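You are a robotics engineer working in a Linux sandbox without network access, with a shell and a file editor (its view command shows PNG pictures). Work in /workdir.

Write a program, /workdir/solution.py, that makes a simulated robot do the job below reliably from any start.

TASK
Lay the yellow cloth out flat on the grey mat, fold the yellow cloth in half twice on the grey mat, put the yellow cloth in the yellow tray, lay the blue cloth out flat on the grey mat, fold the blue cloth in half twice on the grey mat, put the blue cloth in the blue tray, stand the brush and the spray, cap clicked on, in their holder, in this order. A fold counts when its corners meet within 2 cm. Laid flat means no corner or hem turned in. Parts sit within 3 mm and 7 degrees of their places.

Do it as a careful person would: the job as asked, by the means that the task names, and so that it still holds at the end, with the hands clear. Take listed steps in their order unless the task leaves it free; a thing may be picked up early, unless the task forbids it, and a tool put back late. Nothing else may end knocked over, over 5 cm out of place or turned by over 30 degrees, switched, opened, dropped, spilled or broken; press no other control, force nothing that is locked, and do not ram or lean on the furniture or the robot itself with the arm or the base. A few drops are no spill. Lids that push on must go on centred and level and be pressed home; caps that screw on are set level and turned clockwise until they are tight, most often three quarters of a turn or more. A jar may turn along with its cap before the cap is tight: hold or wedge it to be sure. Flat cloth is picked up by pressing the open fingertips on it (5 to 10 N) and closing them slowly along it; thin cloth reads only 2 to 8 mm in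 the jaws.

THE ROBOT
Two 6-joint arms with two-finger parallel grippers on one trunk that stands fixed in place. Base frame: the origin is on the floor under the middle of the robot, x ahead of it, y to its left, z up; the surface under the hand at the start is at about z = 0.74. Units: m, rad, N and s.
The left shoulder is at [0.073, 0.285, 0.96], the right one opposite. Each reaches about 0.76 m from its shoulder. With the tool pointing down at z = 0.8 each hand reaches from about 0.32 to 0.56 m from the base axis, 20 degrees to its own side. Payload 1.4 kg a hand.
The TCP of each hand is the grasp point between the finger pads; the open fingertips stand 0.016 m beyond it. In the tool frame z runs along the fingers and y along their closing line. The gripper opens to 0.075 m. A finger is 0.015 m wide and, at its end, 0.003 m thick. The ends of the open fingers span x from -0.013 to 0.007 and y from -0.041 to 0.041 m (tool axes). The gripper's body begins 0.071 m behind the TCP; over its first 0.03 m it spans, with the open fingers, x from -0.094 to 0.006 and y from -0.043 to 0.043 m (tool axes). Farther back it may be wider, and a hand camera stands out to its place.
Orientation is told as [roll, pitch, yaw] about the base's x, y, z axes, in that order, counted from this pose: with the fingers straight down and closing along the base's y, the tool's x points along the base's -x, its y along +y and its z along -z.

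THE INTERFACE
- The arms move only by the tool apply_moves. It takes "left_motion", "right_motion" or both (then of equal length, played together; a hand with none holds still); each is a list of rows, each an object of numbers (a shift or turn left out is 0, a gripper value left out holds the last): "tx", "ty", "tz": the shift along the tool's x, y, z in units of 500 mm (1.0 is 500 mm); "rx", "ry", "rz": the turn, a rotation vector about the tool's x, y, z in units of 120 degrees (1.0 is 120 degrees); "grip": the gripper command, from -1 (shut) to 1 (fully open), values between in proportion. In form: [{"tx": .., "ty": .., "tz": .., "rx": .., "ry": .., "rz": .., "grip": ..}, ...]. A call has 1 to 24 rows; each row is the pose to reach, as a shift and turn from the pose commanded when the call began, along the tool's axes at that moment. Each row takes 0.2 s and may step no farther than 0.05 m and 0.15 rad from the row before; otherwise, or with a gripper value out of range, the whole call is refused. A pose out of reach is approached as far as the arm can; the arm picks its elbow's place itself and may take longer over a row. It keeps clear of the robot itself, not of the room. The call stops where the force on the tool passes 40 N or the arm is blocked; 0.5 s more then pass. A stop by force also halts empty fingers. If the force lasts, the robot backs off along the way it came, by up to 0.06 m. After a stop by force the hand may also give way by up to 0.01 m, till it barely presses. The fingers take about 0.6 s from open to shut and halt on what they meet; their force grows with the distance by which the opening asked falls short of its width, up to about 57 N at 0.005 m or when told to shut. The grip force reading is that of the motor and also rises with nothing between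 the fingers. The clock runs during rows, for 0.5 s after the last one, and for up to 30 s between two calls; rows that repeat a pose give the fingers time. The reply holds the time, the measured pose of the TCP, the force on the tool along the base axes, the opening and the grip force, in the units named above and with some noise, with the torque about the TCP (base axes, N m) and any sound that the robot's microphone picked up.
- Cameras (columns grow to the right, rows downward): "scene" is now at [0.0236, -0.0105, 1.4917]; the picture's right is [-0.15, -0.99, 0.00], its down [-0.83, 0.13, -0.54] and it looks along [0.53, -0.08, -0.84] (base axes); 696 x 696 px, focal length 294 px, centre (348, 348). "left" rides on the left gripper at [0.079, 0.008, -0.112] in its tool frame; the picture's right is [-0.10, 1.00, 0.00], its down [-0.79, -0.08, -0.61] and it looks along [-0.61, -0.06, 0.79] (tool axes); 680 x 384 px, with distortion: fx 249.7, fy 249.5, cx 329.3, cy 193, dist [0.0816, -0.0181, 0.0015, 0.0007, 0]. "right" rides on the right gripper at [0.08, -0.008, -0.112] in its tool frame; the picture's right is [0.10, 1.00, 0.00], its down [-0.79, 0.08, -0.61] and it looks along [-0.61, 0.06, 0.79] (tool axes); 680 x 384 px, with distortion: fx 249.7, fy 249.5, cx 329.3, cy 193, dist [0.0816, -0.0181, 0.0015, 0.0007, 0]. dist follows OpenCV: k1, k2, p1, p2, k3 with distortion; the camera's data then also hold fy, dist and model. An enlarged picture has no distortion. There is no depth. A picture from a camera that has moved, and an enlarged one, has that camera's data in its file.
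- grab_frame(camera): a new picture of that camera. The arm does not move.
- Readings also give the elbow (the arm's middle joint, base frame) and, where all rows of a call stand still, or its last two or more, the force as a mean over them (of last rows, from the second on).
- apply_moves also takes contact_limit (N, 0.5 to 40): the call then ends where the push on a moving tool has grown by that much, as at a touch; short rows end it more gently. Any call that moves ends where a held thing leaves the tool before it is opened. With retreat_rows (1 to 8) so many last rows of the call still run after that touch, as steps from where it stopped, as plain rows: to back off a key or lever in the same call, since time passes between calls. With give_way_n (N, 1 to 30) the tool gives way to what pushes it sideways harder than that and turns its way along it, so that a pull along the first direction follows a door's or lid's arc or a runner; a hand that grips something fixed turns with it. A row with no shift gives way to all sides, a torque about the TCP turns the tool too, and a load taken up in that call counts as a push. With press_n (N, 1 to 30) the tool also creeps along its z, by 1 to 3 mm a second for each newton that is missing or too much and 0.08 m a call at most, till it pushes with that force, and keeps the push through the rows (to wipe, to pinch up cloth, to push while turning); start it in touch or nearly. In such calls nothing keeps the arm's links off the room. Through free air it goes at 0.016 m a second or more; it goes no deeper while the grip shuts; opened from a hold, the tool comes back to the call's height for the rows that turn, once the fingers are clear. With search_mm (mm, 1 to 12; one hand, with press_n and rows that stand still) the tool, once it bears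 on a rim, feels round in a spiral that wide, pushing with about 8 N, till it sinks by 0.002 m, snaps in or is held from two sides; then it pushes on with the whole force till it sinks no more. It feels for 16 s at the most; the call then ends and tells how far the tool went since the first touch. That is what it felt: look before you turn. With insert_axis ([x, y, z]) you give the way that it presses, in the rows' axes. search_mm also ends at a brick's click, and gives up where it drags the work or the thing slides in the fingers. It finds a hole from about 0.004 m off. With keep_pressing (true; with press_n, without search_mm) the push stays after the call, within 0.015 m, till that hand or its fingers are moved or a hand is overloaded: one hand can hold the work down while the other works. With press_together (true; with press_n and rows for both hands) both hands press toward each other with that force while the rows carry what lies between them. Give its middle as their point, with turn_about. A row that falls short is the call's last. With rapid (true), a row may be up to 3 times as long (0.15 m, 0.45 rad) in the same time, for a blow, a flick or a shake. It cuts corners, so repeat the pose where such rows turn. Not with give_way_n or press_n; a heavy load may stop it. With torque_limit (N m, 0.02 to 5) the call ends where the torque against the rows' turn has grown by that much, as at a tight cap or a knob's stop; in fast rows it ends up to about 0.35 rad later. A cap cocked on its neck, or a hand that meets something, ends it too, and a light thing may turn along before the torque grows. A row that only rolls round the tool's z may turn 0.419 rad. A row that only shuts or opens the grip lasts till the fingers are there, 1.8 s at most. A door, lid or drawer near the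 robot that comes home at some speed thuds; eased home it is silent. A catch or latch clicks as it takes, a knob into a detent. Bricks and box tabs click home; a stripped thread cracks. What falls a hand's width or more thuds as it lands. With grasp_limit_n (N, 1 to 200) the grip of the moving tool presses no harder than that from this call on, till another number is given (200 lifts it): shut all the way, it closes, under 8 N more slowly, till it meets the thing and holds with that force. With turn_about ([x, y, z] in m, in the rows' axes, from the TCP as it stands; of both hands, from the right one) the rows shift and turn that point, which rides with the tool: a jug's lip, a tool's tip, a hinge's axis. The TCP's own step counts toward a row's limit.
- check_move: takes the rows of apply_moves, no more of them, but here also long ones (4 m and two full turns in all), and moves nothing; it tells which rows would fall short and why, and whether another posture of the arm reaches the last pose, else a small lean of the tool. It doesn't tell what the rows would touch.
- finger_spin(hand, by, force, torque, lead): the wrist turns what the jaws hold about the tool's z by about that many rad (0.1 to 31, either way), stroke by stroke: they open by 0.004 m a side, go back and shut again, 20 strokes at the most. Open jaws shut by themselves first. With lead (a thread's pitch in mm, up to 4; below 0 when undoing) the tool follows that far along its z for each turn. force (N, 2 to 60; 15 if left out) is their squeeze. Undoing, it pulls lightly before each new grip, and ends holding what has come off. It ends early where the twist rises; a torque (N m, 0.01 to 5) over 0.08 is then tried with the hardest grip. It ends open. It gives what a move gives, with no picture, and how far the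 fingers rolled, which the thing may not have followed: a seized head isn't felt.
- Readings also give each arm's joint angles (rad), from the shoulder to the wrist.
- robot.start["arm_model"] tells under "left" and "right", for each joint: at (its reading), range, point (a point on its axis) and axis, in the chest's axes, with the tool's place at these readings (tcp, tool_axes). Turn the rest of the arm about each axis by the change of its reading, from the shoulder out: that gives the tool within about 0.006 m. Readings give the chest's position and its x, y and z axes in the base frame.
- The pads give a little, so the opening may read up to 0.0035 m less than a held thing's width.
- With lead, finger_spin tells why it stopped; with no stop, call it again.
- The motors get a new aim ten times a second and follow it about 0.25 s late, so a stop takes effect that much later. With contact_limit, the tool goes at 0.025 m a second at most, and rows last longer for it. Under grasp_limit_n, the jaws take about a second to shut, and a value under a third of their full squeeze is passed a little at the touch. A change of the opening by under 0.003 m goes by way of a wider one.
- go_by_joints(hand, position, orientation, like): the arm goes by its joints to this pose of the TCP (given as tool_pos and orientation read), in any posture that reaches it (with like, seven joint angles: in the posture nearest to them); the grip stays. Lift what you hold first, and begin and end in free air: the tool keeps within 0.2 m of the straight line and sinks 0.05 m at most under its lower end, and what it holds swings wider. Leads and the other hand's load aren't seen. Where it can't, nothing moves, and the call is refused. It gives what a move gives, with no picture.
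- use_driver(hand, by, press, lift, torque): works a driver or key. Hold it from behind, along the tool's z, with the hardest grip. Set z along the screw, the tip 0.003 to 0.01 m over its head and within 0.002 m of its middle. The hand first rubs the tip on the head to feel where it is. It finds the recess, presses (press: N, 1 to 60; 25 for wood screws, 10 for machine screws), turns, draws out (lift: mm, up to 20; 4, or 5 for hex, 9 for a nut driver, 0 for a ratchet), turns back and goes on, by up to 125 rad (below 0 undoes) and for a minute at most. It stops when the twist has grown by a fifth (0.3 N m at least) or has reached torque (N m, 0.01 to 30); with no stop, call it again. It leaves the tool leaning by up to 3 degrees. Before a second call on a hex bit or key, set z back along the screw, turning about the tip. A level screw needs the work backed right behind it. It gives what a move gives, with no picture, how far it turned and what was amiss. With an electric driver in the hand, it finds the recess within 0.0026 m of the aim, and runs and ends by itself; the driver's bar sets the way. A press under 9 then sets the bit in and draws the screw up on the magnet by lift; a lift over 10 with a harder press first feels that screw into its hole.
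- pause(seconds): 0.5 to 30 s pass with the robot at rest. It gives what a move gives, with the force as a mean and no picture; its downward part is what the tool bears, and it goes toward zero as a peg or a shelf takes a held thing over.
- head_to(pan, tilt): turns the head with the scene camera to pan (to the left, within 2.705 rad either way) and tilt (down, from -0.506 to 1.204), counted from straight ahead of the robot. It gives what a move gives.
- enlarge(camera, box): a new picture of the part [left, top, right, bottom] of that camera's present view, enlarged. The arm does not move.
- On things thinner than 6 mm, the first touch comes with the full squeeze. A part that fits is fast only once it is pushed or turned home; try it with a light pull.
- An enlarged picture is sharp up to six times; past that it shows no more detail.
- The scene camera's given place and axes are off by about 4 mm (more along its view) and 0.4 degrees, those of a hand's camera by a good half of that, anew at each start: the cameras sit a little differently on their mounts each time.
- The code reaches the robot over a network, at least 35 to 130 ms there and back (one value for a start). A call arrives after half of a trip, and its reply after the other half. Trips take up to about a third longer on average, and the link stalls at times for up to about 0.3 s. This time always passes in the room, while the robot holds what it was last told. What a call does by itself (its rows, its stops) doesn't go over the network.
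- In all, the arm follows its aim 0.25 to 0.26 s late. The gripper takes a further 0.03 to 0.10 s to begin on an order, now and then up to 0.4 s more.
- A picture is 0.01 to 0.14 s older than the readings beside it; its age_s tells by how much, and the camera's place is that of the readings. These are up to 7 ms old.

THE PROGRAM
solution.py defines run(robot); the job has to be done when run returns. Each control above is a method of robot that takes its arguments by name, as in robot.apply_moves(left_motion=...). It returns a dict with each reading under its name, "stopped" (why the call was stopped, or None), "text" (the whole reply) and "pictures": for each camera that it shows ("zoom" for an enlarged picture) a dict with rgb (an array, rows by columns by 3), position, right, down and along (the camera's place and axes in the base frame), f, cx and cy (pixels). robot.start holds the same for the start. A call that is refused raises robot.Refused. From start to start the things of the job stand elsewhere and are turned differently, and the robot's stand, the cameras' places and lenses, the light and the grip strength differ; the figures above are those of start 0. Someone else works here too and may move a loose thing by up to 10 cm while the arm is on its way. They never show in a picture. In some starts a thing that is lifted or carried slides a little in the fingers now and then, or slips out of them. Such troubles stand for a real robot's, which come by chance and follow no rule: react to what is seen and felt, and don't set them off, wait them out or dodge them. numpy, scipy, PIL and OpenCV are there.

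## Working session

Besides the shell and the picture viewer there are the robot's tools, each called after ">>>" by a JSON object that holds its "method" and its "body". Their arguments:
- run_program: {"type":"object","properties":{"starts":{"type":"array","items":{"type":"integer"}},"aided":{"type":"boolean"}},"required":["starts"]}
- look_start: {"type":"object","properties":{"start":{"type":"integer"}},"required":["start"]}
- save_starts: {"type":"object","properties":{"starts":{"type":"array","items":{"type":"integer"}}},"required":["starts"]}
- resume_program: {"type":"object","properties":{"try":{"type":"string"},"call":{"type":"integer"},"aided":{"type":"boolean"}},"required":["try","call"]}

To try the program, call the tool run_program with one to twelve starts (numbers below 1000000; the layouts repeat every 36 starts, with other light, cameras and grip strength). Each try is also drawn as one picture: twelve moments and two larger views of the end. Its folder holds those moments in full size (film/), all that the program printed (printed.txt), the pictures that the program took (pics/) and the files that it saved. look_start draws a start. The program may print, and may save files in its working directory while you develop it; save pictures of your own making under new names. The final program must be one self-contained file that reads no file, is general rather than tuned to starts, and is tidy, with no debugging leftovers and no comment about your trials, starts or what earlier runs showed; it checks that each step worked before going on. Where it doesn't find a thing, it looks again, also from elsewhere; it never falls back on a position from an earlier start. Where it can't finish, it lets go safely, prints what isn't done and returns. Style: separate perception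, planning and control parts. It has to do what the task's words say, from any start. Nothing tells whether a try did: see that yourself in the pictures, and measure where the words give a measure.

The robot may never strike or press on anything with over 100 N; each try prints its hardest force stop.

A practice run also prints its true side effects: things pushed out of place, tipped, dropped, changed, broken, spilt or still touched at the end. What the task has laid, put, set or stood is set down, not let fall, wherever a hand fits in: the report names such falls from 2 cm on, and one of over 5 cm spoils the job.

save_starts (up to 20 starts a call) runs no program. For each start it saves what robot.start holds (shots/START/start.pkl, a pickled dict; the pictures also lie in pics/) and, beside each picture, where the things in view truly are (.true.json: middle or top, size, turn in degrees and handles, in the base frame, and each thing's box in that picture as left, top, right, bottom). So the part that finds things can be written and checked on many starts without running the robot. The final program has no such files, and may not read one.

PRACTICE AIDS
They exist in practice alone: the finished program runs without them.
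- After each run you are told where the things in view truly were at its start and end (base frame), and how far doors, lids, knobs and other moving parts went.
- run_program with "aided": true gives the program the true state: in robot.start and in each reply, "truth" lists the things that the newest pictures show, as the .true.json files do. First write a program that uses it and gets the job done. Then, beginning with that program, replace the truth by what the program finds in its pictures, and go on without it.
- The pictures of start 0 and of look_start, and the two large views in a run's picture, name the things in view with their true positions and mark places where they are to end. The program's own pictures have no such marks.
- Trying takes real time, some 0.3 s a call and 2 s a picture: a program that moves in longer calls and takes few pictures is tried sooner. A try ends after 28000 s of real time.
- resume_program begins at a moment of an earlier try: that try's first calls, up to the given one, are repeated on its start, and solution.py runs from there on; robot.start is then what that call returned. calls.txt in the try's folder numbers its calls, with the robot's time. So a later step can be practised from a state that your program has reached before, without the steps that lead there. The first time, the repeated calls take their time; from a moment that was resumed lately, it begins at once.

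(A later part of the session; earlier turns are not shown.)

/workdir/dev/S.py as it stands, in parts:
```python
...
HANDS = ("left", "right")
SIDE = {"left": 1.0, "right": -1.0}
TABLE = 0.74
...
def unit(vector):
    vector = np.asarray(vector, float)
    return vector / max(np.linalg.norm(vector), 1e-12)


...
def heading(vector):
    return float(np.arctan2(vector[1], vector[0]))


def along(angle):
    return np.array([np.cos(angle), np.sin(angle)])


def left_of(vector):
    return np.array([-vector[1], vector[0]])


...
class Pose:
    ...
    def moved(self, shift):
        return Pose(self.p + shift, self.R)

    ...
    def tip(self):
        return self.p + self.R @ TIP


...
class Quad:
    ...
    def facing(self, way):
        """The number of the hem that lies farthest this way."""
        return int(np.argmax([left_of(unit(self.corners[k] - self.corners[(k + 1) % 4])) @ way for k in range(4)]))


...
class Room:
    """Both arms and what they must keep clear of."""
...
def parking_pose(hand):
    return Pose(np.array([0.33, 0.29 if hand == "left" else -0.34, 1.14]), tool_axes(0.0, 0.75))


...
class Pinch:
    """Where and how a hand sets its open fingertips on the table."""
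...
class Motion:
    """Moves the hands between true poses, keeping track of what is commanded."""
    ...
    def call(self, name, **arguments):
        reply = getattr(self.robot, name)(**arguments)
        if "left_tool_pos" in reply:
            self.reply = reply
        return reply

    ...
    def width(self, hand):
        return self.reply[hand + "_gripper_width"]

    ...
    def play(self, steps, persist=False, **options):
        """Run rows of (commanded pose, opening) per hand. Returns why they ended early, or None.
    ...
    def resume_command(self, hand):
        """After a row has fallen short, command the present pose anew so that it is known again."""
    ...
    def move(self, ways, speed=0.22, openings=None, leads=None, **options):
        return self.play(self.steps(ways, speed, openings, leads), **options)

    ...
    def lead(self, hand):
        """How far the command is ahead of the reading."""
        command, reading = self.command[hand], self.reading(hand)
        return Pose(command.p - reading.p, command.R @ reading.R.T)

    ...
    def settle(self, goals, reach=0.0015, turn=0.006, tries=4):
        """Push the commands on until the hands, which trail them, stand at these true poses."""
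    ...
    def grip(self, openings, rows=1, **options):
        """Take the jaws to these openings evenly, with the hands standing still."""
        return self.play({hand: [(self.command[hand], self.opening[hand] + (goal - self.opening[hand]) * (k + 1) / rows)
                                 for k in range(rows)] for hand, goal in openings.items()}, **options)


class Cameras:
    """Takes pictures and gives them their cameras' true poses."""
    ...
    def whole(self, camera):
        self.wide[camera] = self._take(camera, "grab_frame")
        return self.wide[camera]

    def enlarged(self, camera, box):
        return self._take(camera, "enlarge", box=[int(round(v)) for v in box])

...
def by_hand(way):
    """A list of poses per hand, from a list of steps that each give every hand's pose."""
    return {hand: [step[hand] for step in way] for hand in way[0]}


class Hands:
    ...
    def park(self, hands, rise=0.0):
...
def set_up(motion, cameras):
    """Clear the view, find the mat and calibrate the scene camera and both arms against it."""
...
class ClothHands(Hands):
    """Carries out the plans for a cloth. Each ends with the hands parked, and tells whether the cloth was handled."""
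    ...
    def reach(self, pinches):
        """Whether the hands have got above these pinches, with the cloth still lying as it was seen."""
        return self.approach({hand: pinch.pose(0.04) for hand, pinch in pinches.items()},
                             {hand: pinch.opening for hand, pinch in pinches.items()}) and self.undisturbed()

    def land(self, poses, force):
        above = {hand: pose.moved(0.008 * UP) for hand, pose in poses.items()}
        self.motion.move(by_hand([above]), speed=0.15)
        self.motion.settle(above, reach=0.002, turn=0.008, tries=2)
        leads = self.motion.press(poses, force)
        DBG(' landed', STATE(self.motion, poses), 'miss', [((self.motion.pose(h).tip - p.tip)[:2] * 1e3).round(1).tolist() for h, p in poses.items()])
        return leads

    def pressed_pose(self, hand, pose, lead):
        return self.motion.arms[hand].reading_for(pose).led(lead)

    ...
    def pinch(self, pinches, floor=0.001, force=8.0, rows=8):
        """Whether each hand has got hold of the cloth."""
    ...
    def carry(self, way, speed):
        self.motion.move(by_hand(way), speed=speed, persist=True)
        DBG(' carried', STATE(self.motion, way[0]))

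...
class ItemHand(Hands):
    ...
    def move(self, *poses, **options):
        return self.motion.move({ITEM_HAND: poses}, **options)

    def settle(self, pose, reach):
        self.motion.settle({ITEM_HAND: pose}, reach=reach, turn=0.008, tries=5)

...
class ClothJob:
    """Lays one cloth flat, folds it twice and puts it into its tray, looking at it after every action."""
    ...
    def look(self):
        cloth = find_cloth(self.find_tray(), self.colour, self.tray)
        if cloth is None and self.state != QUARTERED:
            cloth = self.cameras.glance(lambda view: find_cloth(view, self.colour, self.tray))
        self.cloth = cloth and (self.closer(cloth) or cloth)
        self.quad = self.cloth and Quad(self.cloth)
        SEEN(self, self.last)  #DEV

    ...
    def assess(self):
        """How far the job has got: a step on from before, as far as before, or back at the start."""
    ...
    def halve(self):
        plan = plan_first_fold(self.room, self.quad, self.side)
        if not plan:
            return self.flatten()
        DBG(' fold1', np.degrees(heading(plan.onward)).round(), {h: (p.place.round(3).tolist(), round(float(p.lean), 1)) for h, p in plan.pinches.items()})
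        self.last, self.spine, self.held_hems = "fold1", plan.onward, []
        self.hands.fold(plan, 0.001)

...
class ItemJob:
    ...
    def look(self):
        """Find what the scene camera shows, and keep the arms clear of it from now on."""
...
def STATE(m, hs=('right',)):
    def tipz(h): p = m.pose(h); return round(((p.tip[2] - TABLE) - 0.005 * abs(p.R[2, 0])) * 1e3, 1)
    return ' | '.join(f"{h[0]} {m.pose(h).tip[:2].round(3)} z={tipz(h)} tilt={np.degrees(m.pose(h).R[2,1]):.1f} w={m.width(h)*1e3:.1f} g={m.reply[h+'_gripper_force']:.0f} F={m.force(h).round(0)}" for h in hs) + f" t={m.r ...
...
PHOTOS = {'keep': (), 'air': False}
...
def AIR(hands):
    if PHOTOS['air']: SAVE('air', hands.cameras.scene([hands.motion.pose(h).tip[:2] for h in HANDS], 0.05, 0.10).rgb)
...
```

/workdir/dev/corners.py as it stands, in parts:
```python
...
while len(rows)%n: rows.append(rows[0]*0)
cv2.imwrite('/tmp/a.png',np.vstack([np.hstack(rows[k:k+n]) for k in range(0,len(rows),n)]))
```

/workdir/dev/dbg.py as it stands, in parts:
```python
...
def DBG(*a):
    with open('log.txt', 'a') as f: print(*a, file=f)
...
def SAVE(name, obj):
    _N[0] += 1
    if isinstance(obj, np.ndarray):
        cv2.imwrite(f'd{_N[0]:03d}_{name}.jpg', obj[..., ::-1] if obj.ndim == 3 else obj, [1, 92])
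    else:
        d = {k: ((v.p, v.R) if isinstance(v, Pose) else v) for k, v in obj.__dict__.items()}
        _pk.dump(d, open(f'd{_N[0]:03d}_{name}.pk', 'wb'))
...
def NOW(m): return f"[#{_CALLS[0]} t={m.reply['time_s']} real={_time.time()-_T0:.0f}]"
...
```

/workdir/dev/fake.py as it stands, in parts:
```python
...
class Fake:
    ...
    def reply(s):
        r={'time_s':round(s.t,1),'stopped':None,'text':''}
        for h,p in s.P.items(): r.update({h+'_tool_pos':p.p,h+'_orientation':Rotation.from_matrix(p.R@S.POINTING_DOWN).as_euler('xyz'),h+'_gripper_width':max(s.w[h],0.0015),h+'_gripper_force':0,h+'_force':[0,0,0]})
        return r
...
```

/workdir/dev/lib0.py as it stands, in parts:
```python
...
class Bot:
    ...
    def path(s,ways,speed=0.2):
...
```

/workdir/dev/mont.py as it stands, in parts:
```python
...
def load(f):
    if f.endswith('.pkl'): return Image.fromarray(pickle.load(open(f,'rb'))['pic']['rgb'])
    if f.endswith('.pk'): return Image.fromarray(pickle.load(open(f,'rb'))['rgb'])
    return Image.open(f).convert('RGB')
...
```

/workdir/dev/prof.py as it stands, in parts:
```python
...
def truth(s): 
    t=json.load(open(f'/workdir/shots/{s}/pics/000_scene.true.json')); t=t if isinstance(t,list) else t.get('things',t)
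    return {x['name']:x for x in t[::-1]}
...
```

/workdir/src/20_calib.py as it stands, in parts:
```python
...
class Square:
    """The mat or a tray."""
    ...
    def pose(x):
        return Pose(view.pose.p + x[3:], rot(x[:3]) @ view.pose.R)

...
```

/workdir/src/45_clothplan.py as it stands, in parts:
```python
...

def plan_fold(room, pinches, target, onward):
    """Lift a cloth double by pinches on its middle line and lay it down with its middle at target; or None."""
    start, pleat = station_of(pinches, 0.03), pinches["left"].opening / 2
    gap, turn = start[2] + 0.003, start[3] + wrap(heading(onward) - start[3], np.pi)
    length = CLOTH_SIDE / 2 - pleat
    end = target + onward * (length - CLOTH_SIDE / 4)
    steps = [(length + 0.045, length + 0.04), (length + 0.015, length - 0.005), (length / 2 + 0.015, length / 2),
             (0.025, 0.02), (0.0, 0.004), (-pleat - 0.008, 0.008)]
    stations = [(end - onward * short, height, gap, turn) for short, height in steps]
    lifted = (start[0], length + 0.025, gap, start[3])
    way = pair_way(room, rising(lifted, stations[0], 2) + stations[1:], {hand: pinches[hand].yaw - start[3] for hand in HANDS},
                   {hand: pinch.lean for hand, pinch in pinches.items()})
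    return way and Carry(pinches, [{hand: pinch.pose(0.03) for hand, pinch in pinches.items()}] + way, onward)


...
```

```bash
cd /workdir && sed -n 120,126p runs/024_start0/calls.txt | cut -c1-200; cat build.py; sed -n 1,40p src/20_calib.py; mkdir -p cal
cat >> dev/dbg.py <<'E'
def RESUMED(robot):
    """Motion, cameras and room at a resumed moment, with the start's calibration cached."""
    no = int(_os.getcwd().split('start')[-1].split('_')[0]); m = Motion(robot); c = Cameras(m); f = f'/workdir/cal/{no}.pk'
    if m.reply['time_s'] > 1:
        for h in HANDS: m.adrift[h] = True; m.resume_command(h)
    if _os.path.exists(f):
        d = _pk.load(open(f, 'rb')); c.head = d['head']; c.correction = Pose(*d['corr']); mat = Square(*d['mat'])
        for h in HANDS: m.arms[h].errors = d[h]
        m.move({h: [parking_pose(h)] for h in HANDS})
        m.call('head_to', pan=c.head[0], tilt=c.head[1]); c.whole('scene')
    else:
        mat = set_up(m, c); d = dict(head=c.head, corr=(c.correction.p, c.correction.R), mat=(mat.middle, mat.yaw), **{h: m.arms[h].errors for h in HANDS})
        _pk.dump(d, open('cal.pk', 'wb'))
    DBG(_os.getcwd(), mat, NOW(m))
    return m, c, Room(m.arms, mat)
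def FILM(hands, label, hs=HANDS, box=(170, 0, 510, 192)):
    ims = []
    for h in hs:
        im = cv2.resize(hands.cameras.enlarged(h, box).rgb, (510, 288), interpolation=cv2.INTER_AREA); im = np.clip(im.astype(np.float32) ** 0.8 * 3.3, 0, 255).astype(np.uint8)[::-1, ::-1].copy()
        cv2.putText(im, f'{h[0]} {label} z={(hands.motion.pose(h).tip[2]-TABLE)*1e3:.0f} w={hands.motion.width(h)*1e3:.1f}', (3, 280), 0, 0.6, (255, 0, 255), 2); ims.append(im)
    SAVE('film_' + label, np.vstack(ims))
E
```

```text
120 155.5 s apply_moves
121 158.4 s apply_moves
122 158.5 s enlarge
123 158.8 s enlarge
124 162.6 s apply_moves
125 162.7 s enlarge
126 163.9 s apply_moves
"""build.py [experiment.py] | build.py final : concatenates src/ into solution.py (and dev/S.py for offline use)."""
import glob,sys,re
src=''.join(open(f).read() for f in sorted(glob.glob('/workdir/src/*.py')))
dbg=open('/workdir/dev/dbg.py').read()
open('/workdir/dev/S.py','w').write(src+dbg)
if len(sys.argv)>1 and sys.argv[1]=='final':
    out=''.join(l for l in src.splitlines(True) if not re.match(r'\s*(DBG|SAVE|SNAP|AIR|SIGHT)\(',l) and '#DEV' not in l).rstrip()+'\n'
else:
    out=src+dbg+''.join(open(f).read() for f in sys.argv[1:])
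compile(out,'solution.py','exec')
open('/workdir/solution.py','w').write(out)

# ----------------------------------------------------------------------------
# Perception: the mat, and the cameras' and arms' errors measured against it
# ----------------------------------------------------------------------------

SQUARE = np.array([[-1.0, -1.0], [1.0, -1.0], [1.0, 1.0], [-1.0, 1.0]])


@dataclass
class Square:
    """The mat or a tray."""
    middle: np.ndarray
    yaw: float

    def place(self, offsets):
        return self.middle + turned(offsets, self.yaw)

    def offset(self, places):
        return turned(np.asarray(places, float) - self.middle, -self.yaw)

    def outline(self, count=60):
        """Points along the four edges, and their outward normals."""
        corners = self.place(SQUARE * MAT_HALF)
        points, normals = [], []
        for a, b in zip(corners, np.roll(corners, -1, 0)):
            points += [at(a + share * (b - a)) for share in np.linspace(0.02, 0.98, count)]
            normals += [np.r_[-left_of(unit(b - a)), 0.0]] * count
        return np.array(points), np.array(normals)


def brightness(rgb):
    return rgb.astype(np.float32).mean(-1)


def saturation(rgb):
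    high = rgb.max(-1).astype(np.float32)
    return (high - rgb.min(-1)) / (high + 1)


def find_mat(view):
```

```bash
cd /workdir && python3 - <<'E'
s=open('src/45_clothplan.py').read()
old=s[s.index("    steps = [(length + 0.045, length + 0.04)"):s.index("    stations = [(end - onward * short")]
s=s.replace(old,"    steps = fold_steps(length, pleat)\n")
s=s.replace("def plan_fold(room,","""def fold_steps(length, pleat):
    return [(length + 0.11, length + 0.02), (length + 0.06, length + 0.003), (length + 0.01, length - 0.015),
            (length / 2 + 0.005, length / 2), (0.022, 0.02), (0.0, 0.004), (-pleat - 0.008, 0.008)]


def plan_fold(room,""")
open('src/45_clothplan.py','w').write(s)
E
cat > dev/e13.py <<'E'
def DEV_HOOK(job): pass
def filmed_fold(self, plan, floor):
    held = self.pinch(plan.pinches, floor, rows=10)
    if held:
        FILM(self, 'closed')
        self.carry(plan.way[:2], 0.11); FILM(self, 'lifted')
        self.carry(plan.way[2:4], 0.11); FILM(self, 'start'); PHOTOS['air'] = True; AIR(self)
        for k in range(4, len(plan.way) - 1):
            self.carry(plan.way[k:k + 1], 0.11); FILM(self, f's{k}')
        self.motion.settle(plan.way[-2], reach=0.004, turn=0.05, tries=1)
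        self.motion.grip(dict.fromkeys(plan.pinches, 0.018)); FILM(self, 'open')
        self.motion.move(by_hand(plan.way[-1:]), speed=0.06, leads={hand: self.motion.lead(hand) for hand in HANDS}, persist=True); FILM(self, 'free')
    self.park(plan.pinches, 0.05)
    return held
ClothHands.fold = filmed_fold
def run(robot):
    try:
        m, c, room = RESUMED(robot)
        job = ClothJob(m, c, room, 'yellow', 1); job.look(); DBG('assess', job.assess())
        job.halve(); job.look()
    except Exception:
        import traceback; DBG(traceback.format_exc())
E
python3 build.py dev/e13.py
```

```text
(no output)
```

>>> {"method": "resume_program", "body": {"try": "024_start0", "call": 123}}

```text
start 0: the program ran to its end; ended at 179 s after 27 calls; force stops 0; side effects: none; picture: runs/025_start0/film.png
truly, at the start (base frame, m): yellow cloth middle [0.34, 0.263, 0.753]; grey mat top [0.433, 0.01, 0.74], turned -90.0 degrees; yellow tray top [0.573, 0.282, 0.744], turned -90.0 degrees; blue cloth middle [0.4, -0.291, 0.752]; blue tray top [0.573, -0.262, 0.744], turned -90.0 degrees; screen spray middle [0.371, -0.538, 0.786], turned -27.0 degrees; dust brush middle [0.495, -0.501, 0.787], turned 123.0 degrees; spray cap middle [0.325, -0.314, 0.754], turned 64.0 degrees; parcel box right front ear middle [0.297, -0.701, 0.741], turned to -0.0 degrees (shut 90.0, open 0.0); parcel box inner wall middle [0.418, -0.648, 0.741], turned to -0.0 degrees (shut 90.0, open 0.0); mended phone middle [0.468, -0.565, 0.748], turned -174.0 degrees; parcel box wall top middle [0.418, -0.675, 0.741], turned to -0.0 degrees (shut 90.0, open 0.0); parcel box front wall middle [0.418, -0.703, 0.741], turned to -0.0 degrees (shut 90.0, open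 0.0); parcel box right side middle [0.297, -0.793, 0.741], turned to 0.0 degrees (shut 90.0, open 0.0); parcel box middle [0.418, -0.793, 0.741], turned -180.0 degrees
truly, at the end (base frame, m): yellow cloth middle [0.436, 0.001, 0.742]; grey mat top [0.433, 0.01, 0.74], turned -90.0 degrees; yellow tray top [0.573, 0.282, 0.744], turned -90.0 degrees; blue cloth middle [0.4, -0.291, 0.752]; blue tray top [0.573, -0.262, 0.744], turned -90.0 degrees; screen spray middle [0.371, -0.538, 0.786], turned -27.0 degrees; dust brush middle [0.495, -0.501, 0.787], turned 123.0 degrees; spray cap middle [0.325, -0.314, 0.754], turned 64.0 degrees; yellow tray middle [0.573, 0.282, 0.75], turned -90.0 degrees
truly, parts that move: parcel box right front ear turns from 90 (shut) to 0 (open) degrees: -0 at the start, -0 to -0 on the way, -0 at the end; parcel box inner wall turns from 90 (shut) to 0 (open) degrees: -0 at the start, -0 to -0 on the way, -0 at the end; parcel box wall top turns from 90 (shut) to 0 (open) degrees: -0 at the start, -0 to -0 on the way, -0 at the end; parcel box front wall turns from 90 (shut) to 0 (open) degrees: -0 at the start, -0 to -0 on the way, -0 at the end; parcel box right side turns from 90 (shut) to 0 (open) degrees: 0 at the start, 0 to 0 on the way, 0 at the end
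```

```bash
cd /workdir; cut -c1-220 runs/025_start0/log.txt; ls runs/025_start0
```

```text
left 0 sightings, last err None None True
Traceback (most recent call last):
  File "solution.py", line 2505, in run
    m, c, room = RESUMED(robot)
                 ~~~~~~~^^^^^^^
  File "solution.py", line 2478, in RESUMED
    mat = set_up(m, c); d = dict(head=c.head, corr=(c.correction.p, c.correction.R), mat=(mat.middle, mat.yaw), **{h: m.arms[h].errors for h in HANDS})
  File "solution.py", line 1851, in set_up
    raise Failed(f"the {hand} camera does not see the mat")
<run_path>.Failed: the left camera does not see the mat

calls.txt
film
film.png
log.txt
pics
printed.txt
solution.py
texts.txt
```

```bash
cd /workdir && cat > dev/e14.py <<'E'
def run(robot):
    m, c, room = RESUMED(robot)
E
python3 build.py dev/e14.py
```

```text
(no output)
```

>>> {"method": "run_program", "body": {"starts": [0,7]}}

```text
start 0: the program ran to its end; ended at 41 s after 36 calls; force stops 0; side effects: none; picture: runs/026_start0/film.png
truly, at the start (base frame, m): yellow cloth middle [0.34, 0.263, 0.753]; grey mat top [0.433, 0.01, 0.74], turned -90.0 degrees; yellow tray top [0.573, 0.282, 0.744], turned -90.0 degrees; blue cloth middle [0.4, -0.291, 0.752]; blue tray top [0.573, -0.262, 0.744], turned -90.0 degrees; screen spray middle [0.371, -0.538, 0.786], turned -27.0 degrees; dust brush middle [0.495, -0.501, 0.787], turned 123.0 degrees; spray cap middle [0.325, -0.314, 0.754], turned 64.0 degrees; parcel box right front ear middle [0.297, -0.701, 0.741], turned to -0.0 degrees (shut 90.0, open 0.0); parcel box inner wall middle [0.418, -0.648, 0.741], turned to -0.0 degrees (shut 90.0, open 0.0); mended phone middle [0.468, -0.565, 0.748], turned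 -174.0 degrees; parcel box wall top middle [0.418, -0.675, 0.741], turned to -0.0 degrees (shut 90.0, open 0.0); parcel box front wall middle [0.418, -0.703, 0.741], turned to -0.0 degrees (shut 90.0, open 0.0); parcel box right side middle [0.297, -0.793, 0.741], turned to 0.0 degrees (shut 90.0, open 0.0); parcel box middle [0.418, -0.793, 0.741], turned -180.0 degrees
truly, at the end (base frame, m): yellow cloth middle [0.34, 0.263, 0.753]; grey mat top [0.433, 0.01, 0.74], turned -90.0 degrees; yellow tray top [0.573, 0.282, 0.744], turned -90.0 degrees; blue cloth middle [0.4, -0.291, 0.752]; blue tray top [0.573, -0.262, 0.744], turned -90.0 degrees; screen spray middle [0.371, -0.538, 0.786], turned -27.0 degrees; dust brush middle [0.495, -0.501, 0.787], turned 123.0 degrees; spray cap middle [0.325, -0.314, 0.754], turned 64.0 degrees
truly, parts that move: parcel box right front ear turns from 90 (shut) to 0 (open) degrees: -0 at the start, -0 to -0 on the way, -0 at the end; parcel box inner wall turns from 90 (shut) to 0 (open) degrees: -0 at the start, -0 to -0 on the way, -0 at the end; parcel box wall top turns from 90 (shut) to 0 (open) degrees: -0 at the start, -0 to -0 on the way, -0 at the end; parcel box front wall turns from 90 (shut) to 0 (open) degrees: -0 at the start, -0 to -0 on the way, -0 at the end; parcel box right side turns from 90 (shut) to 0 (open) degrees: 0 at the start, 0 to 0 on the way, 0 at the end

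start 7: the program ran to its end; ended at 40 s after 36 calls; force stops 0; side effects: none; picture: runs/026_start7/film.png
truly, at the start (base frame, m): yellow cloth middle [0.4, 0.226, 0.753]; grey mat top [0.483, 0.01, 0.74], turned -90.0 degrees; yellow tray top [0.623, 0.282, 0.744], turned -90.0 degrees; blue cloth middle [0.42, -0.241, 0.754]; blue tray top [0.623, -0.262, 0.744], turned -90.0 degrees; screen spray middle [0.304, -0.49, 0.786], turned -147.0 degrees; dust brush middle [0.342, -0.387, 0.787], turned -176.0 degrees; spray cap middle [0.377, -0.452, 0.754], turned 79.0 degrees; blue tray middle [0.623, -0.262, 0.75], turned -90.0 degrees
truly, at the end (base frame, m): yellow cloth middle [0.4, 0.226, 0.753]; grey mat top [0.483, 0.01, 0.74], turned -90.0 degrees; yellow tray top [0.623, 0.282, 0.744], turned -90.0 degrees; blue cloth middle [0.42, -0.241, 0.754]; blue tray top [0.623, -0.262, 0.744], turned -90.0 degrees; screen spray middle [0.304, -0.49, 0.786], turned -147.0 degrees; dust brush middle [0.342, -0.387, 0.787], turned -176.0 degrees; spray cap middle [0.377, -0.452, 0.754], turned 79.0 degrees
```

```bash
cd /workdir; for s in 0 7; do cp runs/026_start$s/cal.pk cal/$s.pk; done; python3 build.py dev/e13.py
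```

```text
(no output)
```

>>> {"method": "resume_program", "body": {"try": "024_start0", "call": 123}}

```text
start 0: the program ran to its end; ended at 196 s after 49 calls; force stops 0; side effects: none; picture: runs/027_start0/film.png
truly, at the start (base frame, m): yellow cloth middle [0.34, 0.263, 0.753]; grey mat top [0.433, 0.01, 0.74], turned -90.0 degrees; yellow tray top [0.573, 0.282, 0.744], turned -90.0 degrees; blue cloth middle [0.4, -0.291, 0.752]; blue tray top [0.573, -0.262, 0.744], turned -90.0 degrees; screen spray middle [0.371, -0.538, 0.786], turned -27.0 degrees; dust brush middle [0.495, -0.501, 0.787], turned 123.0 degrees; spray cap middle [0.325, -0.314, 0.754], turned 64.0 degrees; parcel box right front ear middle [0.297, -0.701, 0.741], turned to -0.0 degrees (shut 90.0, open 0.0); parcel box inner wall middle [0.418, -0.648, 0.741], turned to -0.0 degrees (shut 90.0, open 0.0); mended phone middle [0.468, -0.565, 0.748], turned -174.0 degrees; parcel box wall top middle [0.418, -0.675, 0.741], turned to -0.0 degrees (shut 90.0, open 0.0); parcel box front wall middle [0.418, -0.703, 0.741], turned to -0.0 degrees (shut 90.0, open 0.0); parcel box right side middle [0.297, -0.793, 0.741], turned to 0.0 degrees (shut 90.0, open 0.0); parcel box middle [0.418, -0.793, 0.741], turned -180.0 degrees
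truly, at the end (base frame, m): yellow cloth middle [0.457, -0.002, 0.743]; grey mat top [0.433, 0.01, 0.74], turned -90.0 degrees; yellow tray top [0.573, 0.282, 0.744], turned -90.0 degrees; blue cloth middle [0.4, -0.291, 0.752]; blue tray top [0.573, -0.262, 0.744], turned -90.0 degrees; screen spray middle [0.371, -0.538, 0.786], turned -27.0 degrees; dust brush middle [0.495, -0.501, 0.787], turned 123.0 degrees; spray cap middle [0.325, -0.314, 0.754], turned 64.0 degrees
truly, parts that move: parcel box right front ear turns from 90 (shut) to 0 (open) degrees: -0 at the start, -0 to -0 on the way, -0 at the end; parcel box inner wall turns from 90 (shut) to 0 (open) degrees: -0 at the start, -0 to -0 on the way, -0 at the end; parcel box wall top turns from 90 (shut) to 0 (open) degrees: -0 at the start, -0 to -0 on the way, -0 at the end; parcel box front wall turns from 90 (shut) to 0 (open) degrees: -0 at the start, -0 to -0 on the way, -0 at the end; parcel box right side turns from 90 (shut) to 0 (open) degrees: 0 at the start, 0 to 0 on the way, 0 at the end
```

```bash
cd /workdir; cut -c1-220 runs/027_start0/log.txt; ls runs/027_start0
```

```text
/workdir/runs/027_start0 Square(middle=array([0.4346, 0.0114]), yaw=0.0) [#5 t=161.7 real=6]
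SEEN yellow heap d002 A=628 len [252, 254, 242, 255] cgap [14, 3, 2, 1] hgap 6 tips [0.0, 1.0, 1.0, 0.9] over -31 [#7 t=161.7 real=10]
assess 0
 fold1 60.0 {'left': ([0.427, 0.117], 0.2), 'right': ([0.431, -0.113], 0.2)}
 undisturbed True
 landed l [0.426 0.117] z=0.3 tilt=-0.1 w=39.6 g=0 F=[-1.  1.  7.] | r [ 0.43  -0.114] z=0.8 tilt=0.2 w=39.9 g=0 F=[-3. -2. 12.] t=170.6 #13 miss [[-1.5, -0.1], [-1.4, -1.2]]
 closed l [0.425 0.117] z=0.4 tilt=-0.3 w=1.9 g=28 F=[0. 0. 6.] | r [ 0.433 -0.113] z=1.8 tilt=-0.1 w=6.4 g=33 F=[-2. -2. 12.] t=173.4 #14
 carried l [0.426 0.118] z=125.5 tilt=-0.5 w=1.9 g=29 F=[-3.  1. -3.] | r [ 0.432 -0.115] z=125.9 tilt=0.3 w=1.7 g=8 F=[-1. -0. -2.] t=175.9 #17
 carried l [ 0.25  -0.102] z=124.9 tilt=-0.2 w=1.9 g=29 F=[-2.  6. -1.] | r [ 0.447 -0.216] z=124.5 tilt=6.9 w=1.9 g=8 F=[1. 1. 0.] t=179.6 #20
 carried l [ 0.275 -0.059] z=105.5 tilt=0.1 w=1.9 g=29 F=[ 2. -5. -1.] | r [ 0.47  -0.173] z=108.2 tilt=6.2 w=1.9 g=9 F=[-10.  -3.  -1.] t=181.1 #24
 carried l [ 0.3   -0.016] z=87.3 tilt=0.1 w=1.9 g=29 F=[ 4. -5. -1.] | r [ 0.495 -0.13 ] z=90.0 tilt=-0.1 w=1.9 g=8 F=[-7. -2. -2.] t=182.6 #27
 carried l [0.33  0.034] z=51.6 tilt=0.3 w=1.9 g=28 F=[ 1. -1.  1.] | r [ 0.525 -0.08 ] z=52.5 tilt=-6.3 w=1.7 g=9 F=[-13.  -6.   0.] t=184.3 #30
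 carried l [0.347 0.065] z=20.2 tilt=0.2 w=1.9 g=29 F=[ 0. -1.  2.] | r [ 0.543 -0.051] z=20.5 tilt=-6.9 w=1.7 g=8 F=[-12.  -6.   1.] t=185.8 #33
 carried l [0.36  0.081] z=5.1 tilt=-0.0 w=1.9 g=29 F=[ 0. -1.  2.] | r [ 0.554 -0.029] z=5.8 tilt=-12.7 w=1.7 g=8 F=[10.  6.  0.] t=187.2 #36
SEEN yellow fold1 d015 A=334 len [297, 127, 263, 124] cgap [12, 38, 1, 4] hgap 28 tips [0.9, 0.0, 0.8, 0.3] over -2 [#49 t=195.8 real=158]
calls.txt
d001_heap.pk
d002_heap.jpg
d003_film_closed.jpg
d004_film_lifted.jpg
d005_film_start.jpg
d006_air.jpg
d007_film_s4.jpg
d008_film_s5.jpg
d009_film_s6.jpg
d010_film_s7.jpg
d011_film_s8.jpg
d012_film_open.jpg
d013_film_free.jpg
d014_fold1.pk
d015_fold1.jpg
film
film.png
log.txt
pics
printed.txt
solution.py
texts.txt
```

```bash
cd /workdir && cat > dev/mo.py <<'E'
"""mo.py cols width files... -> /tmp/a.png (rows as high as their highest picture)"""
import sys
from PIL import Image,ImageDraw
cols,w=int(sys.argv[1]),int(sys.argv[2]); ims=[]
for f in sys.argv[3:]:
    i=Image.open(f).convert('RGB'); i=i.resize((w,int(i.size[1]*w/i.size[0])),Image.LANCZOS); p=f.split('/'); ImageDraw.Draw(i).text((2,1),p[-2].replace('start','')+' '+p[-1][1:-4],fill=(255,80,255)); ims.append(i)
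rows=[ims[k:k+cols] for k in range(0,len(ims),cols)]; H=[max(i.size[1] for i in r) for r in rows]
W=Image.new('RGB',(w*min(cols,len(ims)),sum(H)))
for r,row in enumerate(rows):
    for c,i in enumerate(row): W.paste(i,(c*w,sum(H[:r])))
W.save('/tmp/a.png')
E
python3 dev/mo.py 5 400 runs/027_start0/d*.jpg
```

```text
(no output)
```

View /tmp/a.png

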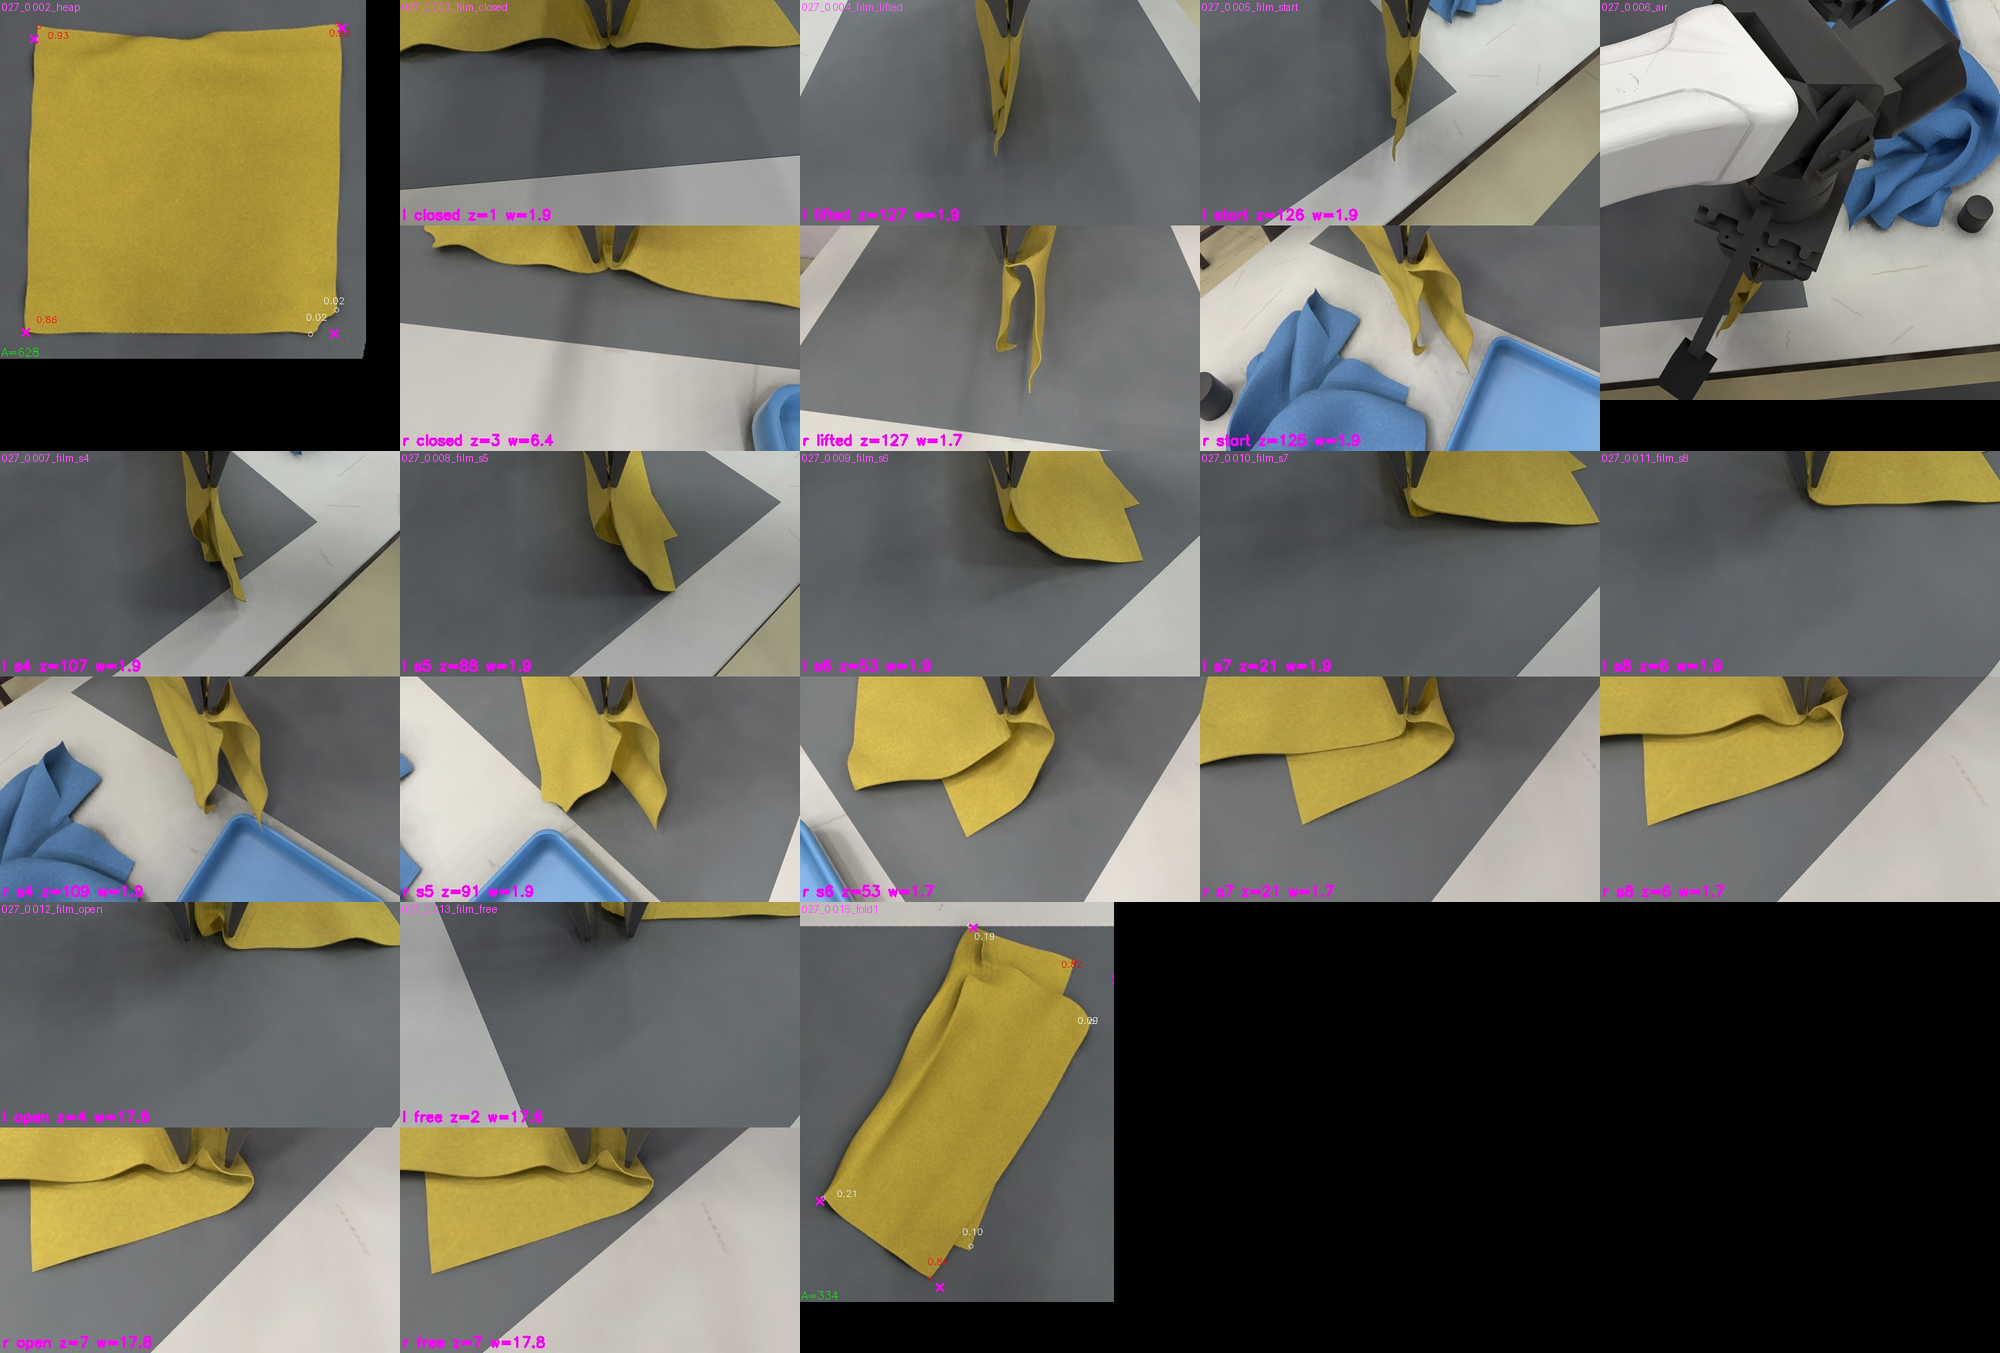

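```bash
cd /workdir && cat > dev/e15.py <<'E'
def DEV_HOOK(job): pass
def zoom(H, h, label, box=(270, 95, 400, 168)):
    im = cv2.resize(H.cameras.enlarged(h, box).rgb, (390, 219), interpolation=cv2.INTER_AREA); im = np.clip(im.astype(np.float32) ** 0.8 * 3.3, 0, 255).astype(np.uint8)[::-1, ::-1].copy()
    cv2.putText(im, f'{h[0]} {label} w={H.motion.width(h)*1e3:.1f}', (3, 212), 0, 0.5, (255, 0, 255), 1); return im
def run(robot):
    try:
        m, c, room = RESUMED(robot)
        job = ClothJob(m, c, room, 'yellow', 1); job.look(); H = job.hands; q = job.quad
        DBG(m.truth['yellow cloth'], q.corners)
        k = q.facing(np.array([0.0, 1.0])); ends = q.midpoints[[k, k - 2]]; line = unit(ends[0] - ends[1]); ahead = -left_of(line)
        first = True
        for openings, off in (((0.03, 0.05), 0.0), ((0.04, 0.04), 0.009), ((0.06, 0.075), 0.0), ((0.05, 0.03), 0.009)):
            pinches = {h: Pinch(ends[j] - SIDE[h] * 0.012 * line + off * ahead, heading(-SIDE[h] * line), 0.35, openings[j]) for j, h in enumerate(HANDS)}
            if first: H.reach(pinches); first = False
            else: m.move({h: [p.pose(0.02)] for h, p in pinches.items()}, openings={h: p.opening for h, p in pinches.items()})
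            leads = H.land({h: p.pose(0.001) for h, p in pinches.items()}, 8.0); ims = {h: [] for h in HANDS}
            def to(a, b, n):
                m.play({h: [(H.pressed_pose(h, p.pose(0.001), leads[h]).moved(0.001 * (j % 2) * np.r_[along(p.yaw), 0.0]), p.opening * (a + (b - a) * (j + 1) / n)) for j in range(n)] for h, p in pinches.items()}, persist=True)
            for a, b in ((1, 0.7), (0.7, 0.35), (0.35, 0.0)):
                to(a, b, 3)
                for h in HANDS: ims[h].append(zoom(H, h, f'{pinches[h].opening*1e3:.0f} off {off*1e3:.0f}'))
            DBG(' closed', STATE(m, HANDS))
            H.carry([{h: p.pose(0.018) for h, p in pinches.items()}], 0.1)
            for h in HANDS: ims[h].append(zoom(H, h, 'lifted'))
            leads = H.land({h: p.pose(0.001) for h, p in pinches.items()}, 4.0)
            m.play({h: [(H.pressed_pose(h, p.pose(0.001), leads[h]).moved(0.001 * (j % 2) * np.r_[along(p.yaw), 0.0]), 0.075 * (j + 1) / 8) for j in range(8)] for h, p in pinches.items()}, persist=True)
            for h in HANDS: ims[h].append(zoom(H, h, 'reopened', (235, 75, 435, 188)))
            m.move({h: [p.pose(0.02)] for h, p in pinches.items()})
            SAVE('pinch', np.vstack([np.hstack(ims[h]) for h in HANDS]))
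        H.park(HANDS, 0.05); job.look()
    except Exception:
        import traceback; DBG(traceback.format_exc())
E
python3 build.py dev/e15.py
```

```text
(no output)
```

>>> {"method": "resume_program", "body": {"try": "024_start0", "call": 123, "aided": true}}

```text
start 0: the program ran to its end; ended at 258 s after 114 calls; force stops 0; side effects: none; picture: runs/028_start0/film.png
truly, at the start (base frame, m): yellow cloth middle [0.34, 0.263, 0.753]; grey mat top [0.433, 0.01, 0.74], turned -90.0 degrees; yellow tray top [0.573, 0.282, 0.744], turned -90.0 degrees; blue cloth middle [0.4, -0.291, 0.752]; blue tray top [0.573, -0.262, 0.744], turned -90.0 degrees; screen spray middle [0.371, -0.538, 0.786], turned -27.0 degrees; dust brush middle [0.495, -0.501, 0.787], turned 123.0 degrees; spray cap middle [0.325, -0.314, 0.754], turned 64.0 degrees; parcel box right front ear middle [0.297, -0.701, 0.741], turned to -0.0 degrees (shut 90.0, open 0.0); parcel box inner wall middle [0.418, -0.648, 0.741], turned to -0.0 degrees (shut 90.0, open 0.0); mended phone middle [0.468, -0.565, 0.748], turned -174.0 degrees; parcel box wall top middle [0.418, -0.675, 0.741], turned to -0.0 degrees (shut 90.0, open 0.0); parcel box front wall middle [0.418, -0.703, 0.741], turned to -0.0 degrees (shut 90.0, open 0.0); parcel box right side middle [0.297, -0.793, 0.741], turned to 0.0 degrees (shut 90.0, open 0.0); parcel box middle [0.418, -0.793, 0.741], turned -180.0 degrees
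truly, at the end (base frame, m): yellow cloth middle [0.419, 0.02, 0.742]; grey mat top [0.433, 0.01, 0.74], turned -90.0 degrees; yellow tray top [0.573, 0.282, 0.744], turned -90.0 degrees; blue cloth middle [0.4, -0.291, 0.752]; blue tray top [0.573, -0.262, 0.744], turned -90.0 degrees; screen spray middle [0.371, -0.538, 0.786], turned -27.0 degrees; dust brush middle [0.495, -0.501, 0.787], turned 123.0 degrees; spray cap middle [0.325, -0.314, 0.754], turned 64.0 degrees
truly, parts that move: parcel box right front ear turns from 90 (shut) to 0 (open) degrees: -0 at the start, -0 to -0 on the way, -0 at the end; parcel box inner wall turns from 90 (shut) to 0 (open) degrees: -0 at the start, -0 to -0 on the way, -0 at the end; parcel box wall top turns from 90 (shut) to 0 (open) degrees: -0 at the start, -0 to -0 on the way, -0 at the end; parcel box front wall turns from 90 (shut) to 0 (open) degrees: -0 at the start, -0 to -0 on the way, -0 at the end; parcel box right side turns from 90 (shut) to 0 (open) degrees: 0 at the start, 0 to 0 on the way, 0 at the end
```

```bash
cd /workdir; cut -c1-700 runs/028*/log.txt; python3 dev/mo.py 1 1950 runs/028*/d*pinch.jpg
```

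```text
/workdir/runs/028_start0 Square(middle=array([0.4346, 0.0114]), yaw=0.0) [#5 t=161.7 real=9]
SEEN yellow heap d002 A=628 len [252, 254, 242, 255] cgap [14, 3, 2, 1] hgap 6 tips [0.0, 1.0, 1.0, 0.9] over -31 [#7 t=161.7 real=16]
{'name': 'yellow cloth', 'centre': [0.436, 0.001, 0.742], 'corners': [[0.564, 0.121, 0.741], [0.31, 0.131, 0.743], [0.325, -0.124, 0.745], [0.565, -0.127, 0.741]], 'top_z': 0.756} [[ 0.3105 -0.1222]
 [ 0.5623 -0.1285]
 [ 0.5534  0.1252]
 [ 0.3112  0.1326]]
 undisturbed True
 landed l [0.432 0.118] z=-0.2 tilt=0.0 w=29.6 g=0 F=[ 2.  1. 11.] | r [ 0.436 -0.114] z=1.3 tilt=0.3 w=49.9 g=0 F=[ 1.  0. 10.] t=167.8 #11 miss [[-0.1, 0.8], [-0.1, -1.0]]
 closed l [0.432 0.117] z=-0.1 tilt=-0.3 w=2.0 g=49 F=[-2.  1. 11.] | r [ 0.437 -0.112] z=1.1 tilt=-0.0 w=3.0 g=6 F=[ 1. -0. 11.] t=172.9 #20
 carried l [0.431 0.116] z=16.5 tilt=-0.3 w=2.0 g=49 F=[-1.  0. -1.] | r [ 0.434 -0.112] z=14.4 tilt=0.6 w=1.5 g=57 F=[-1.  1. -3.] t=174.8 #21
 landed l [0.432 0.117] z=0.6 tilt=-0.1 w=2.0 g=50 F=[ 0. -1.  6.] | r [ 0.435 -0.114] z=2.1 tilt=-0.1 w=1.5 g=56 F=[3. 2. 2.] t=178.8 #27 miss [[-0.3, 0.0], [-0.7, -0.2]]
   ! 28 apply_moves left hand out of reach, approached as far as the arm can row 1 (row 1: the arm can't take that pose from this posture; short by 0.0 m and 0.052 rad) []
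 landed l [0.436 0.12 ] z=-2.0 tilt=-0.8 w=39.8 g=0 F=[-8.  3. 21.] | r [ 0.445 -0.114] z=0.0 tilt=0.2 w=39.5 g=0 F=[-3. -1. 10.] t=192.8 #37 miss [[-5.1, 2.5], [-0.1, -0.7]]
 closed l [0.445 0.117] z=-1.9 tilt=0.3 w=1.9 g=27 F=[-0.  1. 21.] | r [ 0.446 -0.112] z=0.3 tilt=0.0 w=2.2 g=14 F=[-3. -1. 10.] t=197.2 #46
 carried l [0.438 0.121] z=2.6 tilt=1.2 w=1.9 g=27 F=[ 5. -2. -2.] | r [ 0.444 -0.114] z=14.5 tilt=0.7 w=2.2 g=14 F=[-4. -1. -2.] t=198.8 #47
 landed l [0.436 0.12 ] z=-0.9 tilt=-0.9 w=1.9 g=27 F=[-7.  3. 18.] | r [ 0.446 -0.114] z=1.5 tilt=0.0 w=2.2 g=15 F=[1. 1. 2.] t=202.8 #53 miss [[-5.3, 2.7], [0.5, -0.9]]
 landed l [0.429 0.118] z=-2.0 tilt=-0.5 w=59.3 g=0 F=[-5.  4. 22.] | r [ 0.435 -0.115] z=0.1 tilt=0.1 w=75.0 g=0 F=[ 2.  1. 11.] t=216.2 #62 miss [[-3.5, 1.4], [-1.0, -1.9]]
 closed l [0.434 0.112] z=-2.1 tilt=0.4 w=4.1 g=6 F=[-4.  3. 20.] | r [ 0.436 -0.115] z=-0.1 tilt=0.2 w=0.1 g=44 F=[-2. -1. 11.] t=221.3 #71
 carried l [0.427 0.121] z=2.0 tilt=0.9 w=2.2 g=57 F=[-0. -0.  1.] | r [ 0.435 -0.115] z=14.7 tilt=0.4 w=0.1 g=44 F=[-1.  0. -3.] t=222.7 #72
 landed l [0.427 0.119] z=-0.8 tilt=-1.2 w=2.2 g=57 F=[-2.  2. 15.] | r [ 0.435 -0.115] z=2.6 tilt=0.1 w=0.1 g=43 F=[2. 0. 1.] t=226.5 #78 miss [[-5.7, 2.6], [-1.1, -1.8]]
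   ! 79 apply_moves left hand out of reach, approached as far as the arm can row 1 (row 1: the arm can't take that pose from this posture; short by 0.0 m and 0.07 rad) []
 landed l [0.437 0.118] z=-6.8 tilt=-0.7 w=49.1 g=0 F=[-5.  3. 32.] | r [ 0.443 -0.114] z=-0.3 tilt=0.1 w=29.9 g=0 F=[-0. -1. 12.] t=236.8 #88 miss [[-4.1, 0.9], [-1.7, -0.6]]
   ! 92 apply_moves stopped in row 1 (right hand): the held thing left the tool; the commanded pose is now the measured one []
 closed l [0.452 0.114] z=-1.4 tilt=0.3 w=2.5 g=12 F=[-1.  1. 18.] | r [ 0.444 -0.113] z=-0.1 tilt=0.3 w=0.0 g=44 F=[ 1.  1. 12.] t=244.4 #98
 carried l [0.439 0.119] z=4.3 tilt=-0.4 w=2.5 g=12 F=[ 5. -2. -3.] | r [ 0.444 -0.114] z=15.5 tilt=0.3 w=0.0 g=44 F=[ 6.  2. -2.] t=246.0 #99
 landed l [0.44  0.118] z=2.6 tilt=-0.1 w=2.5 g=12 F=[ 1. -1.  2.] | r [ 0.443 -0.114] z=0.4 tilt=0.5 w=0.0 g=43 F=[1. 1. 7.] t=249.8 #105 miss [[-1.6, 0.9], [-1.9, -1.1]]
SEEN yellow heap d008 A=584 len [256, 254, 247, 216] cgap [2, 19, 7, 3] hgap 8 tips [0.8, 0.0, 1.0, 1.0] over -27 [#114 t=258.0 real=431]
```

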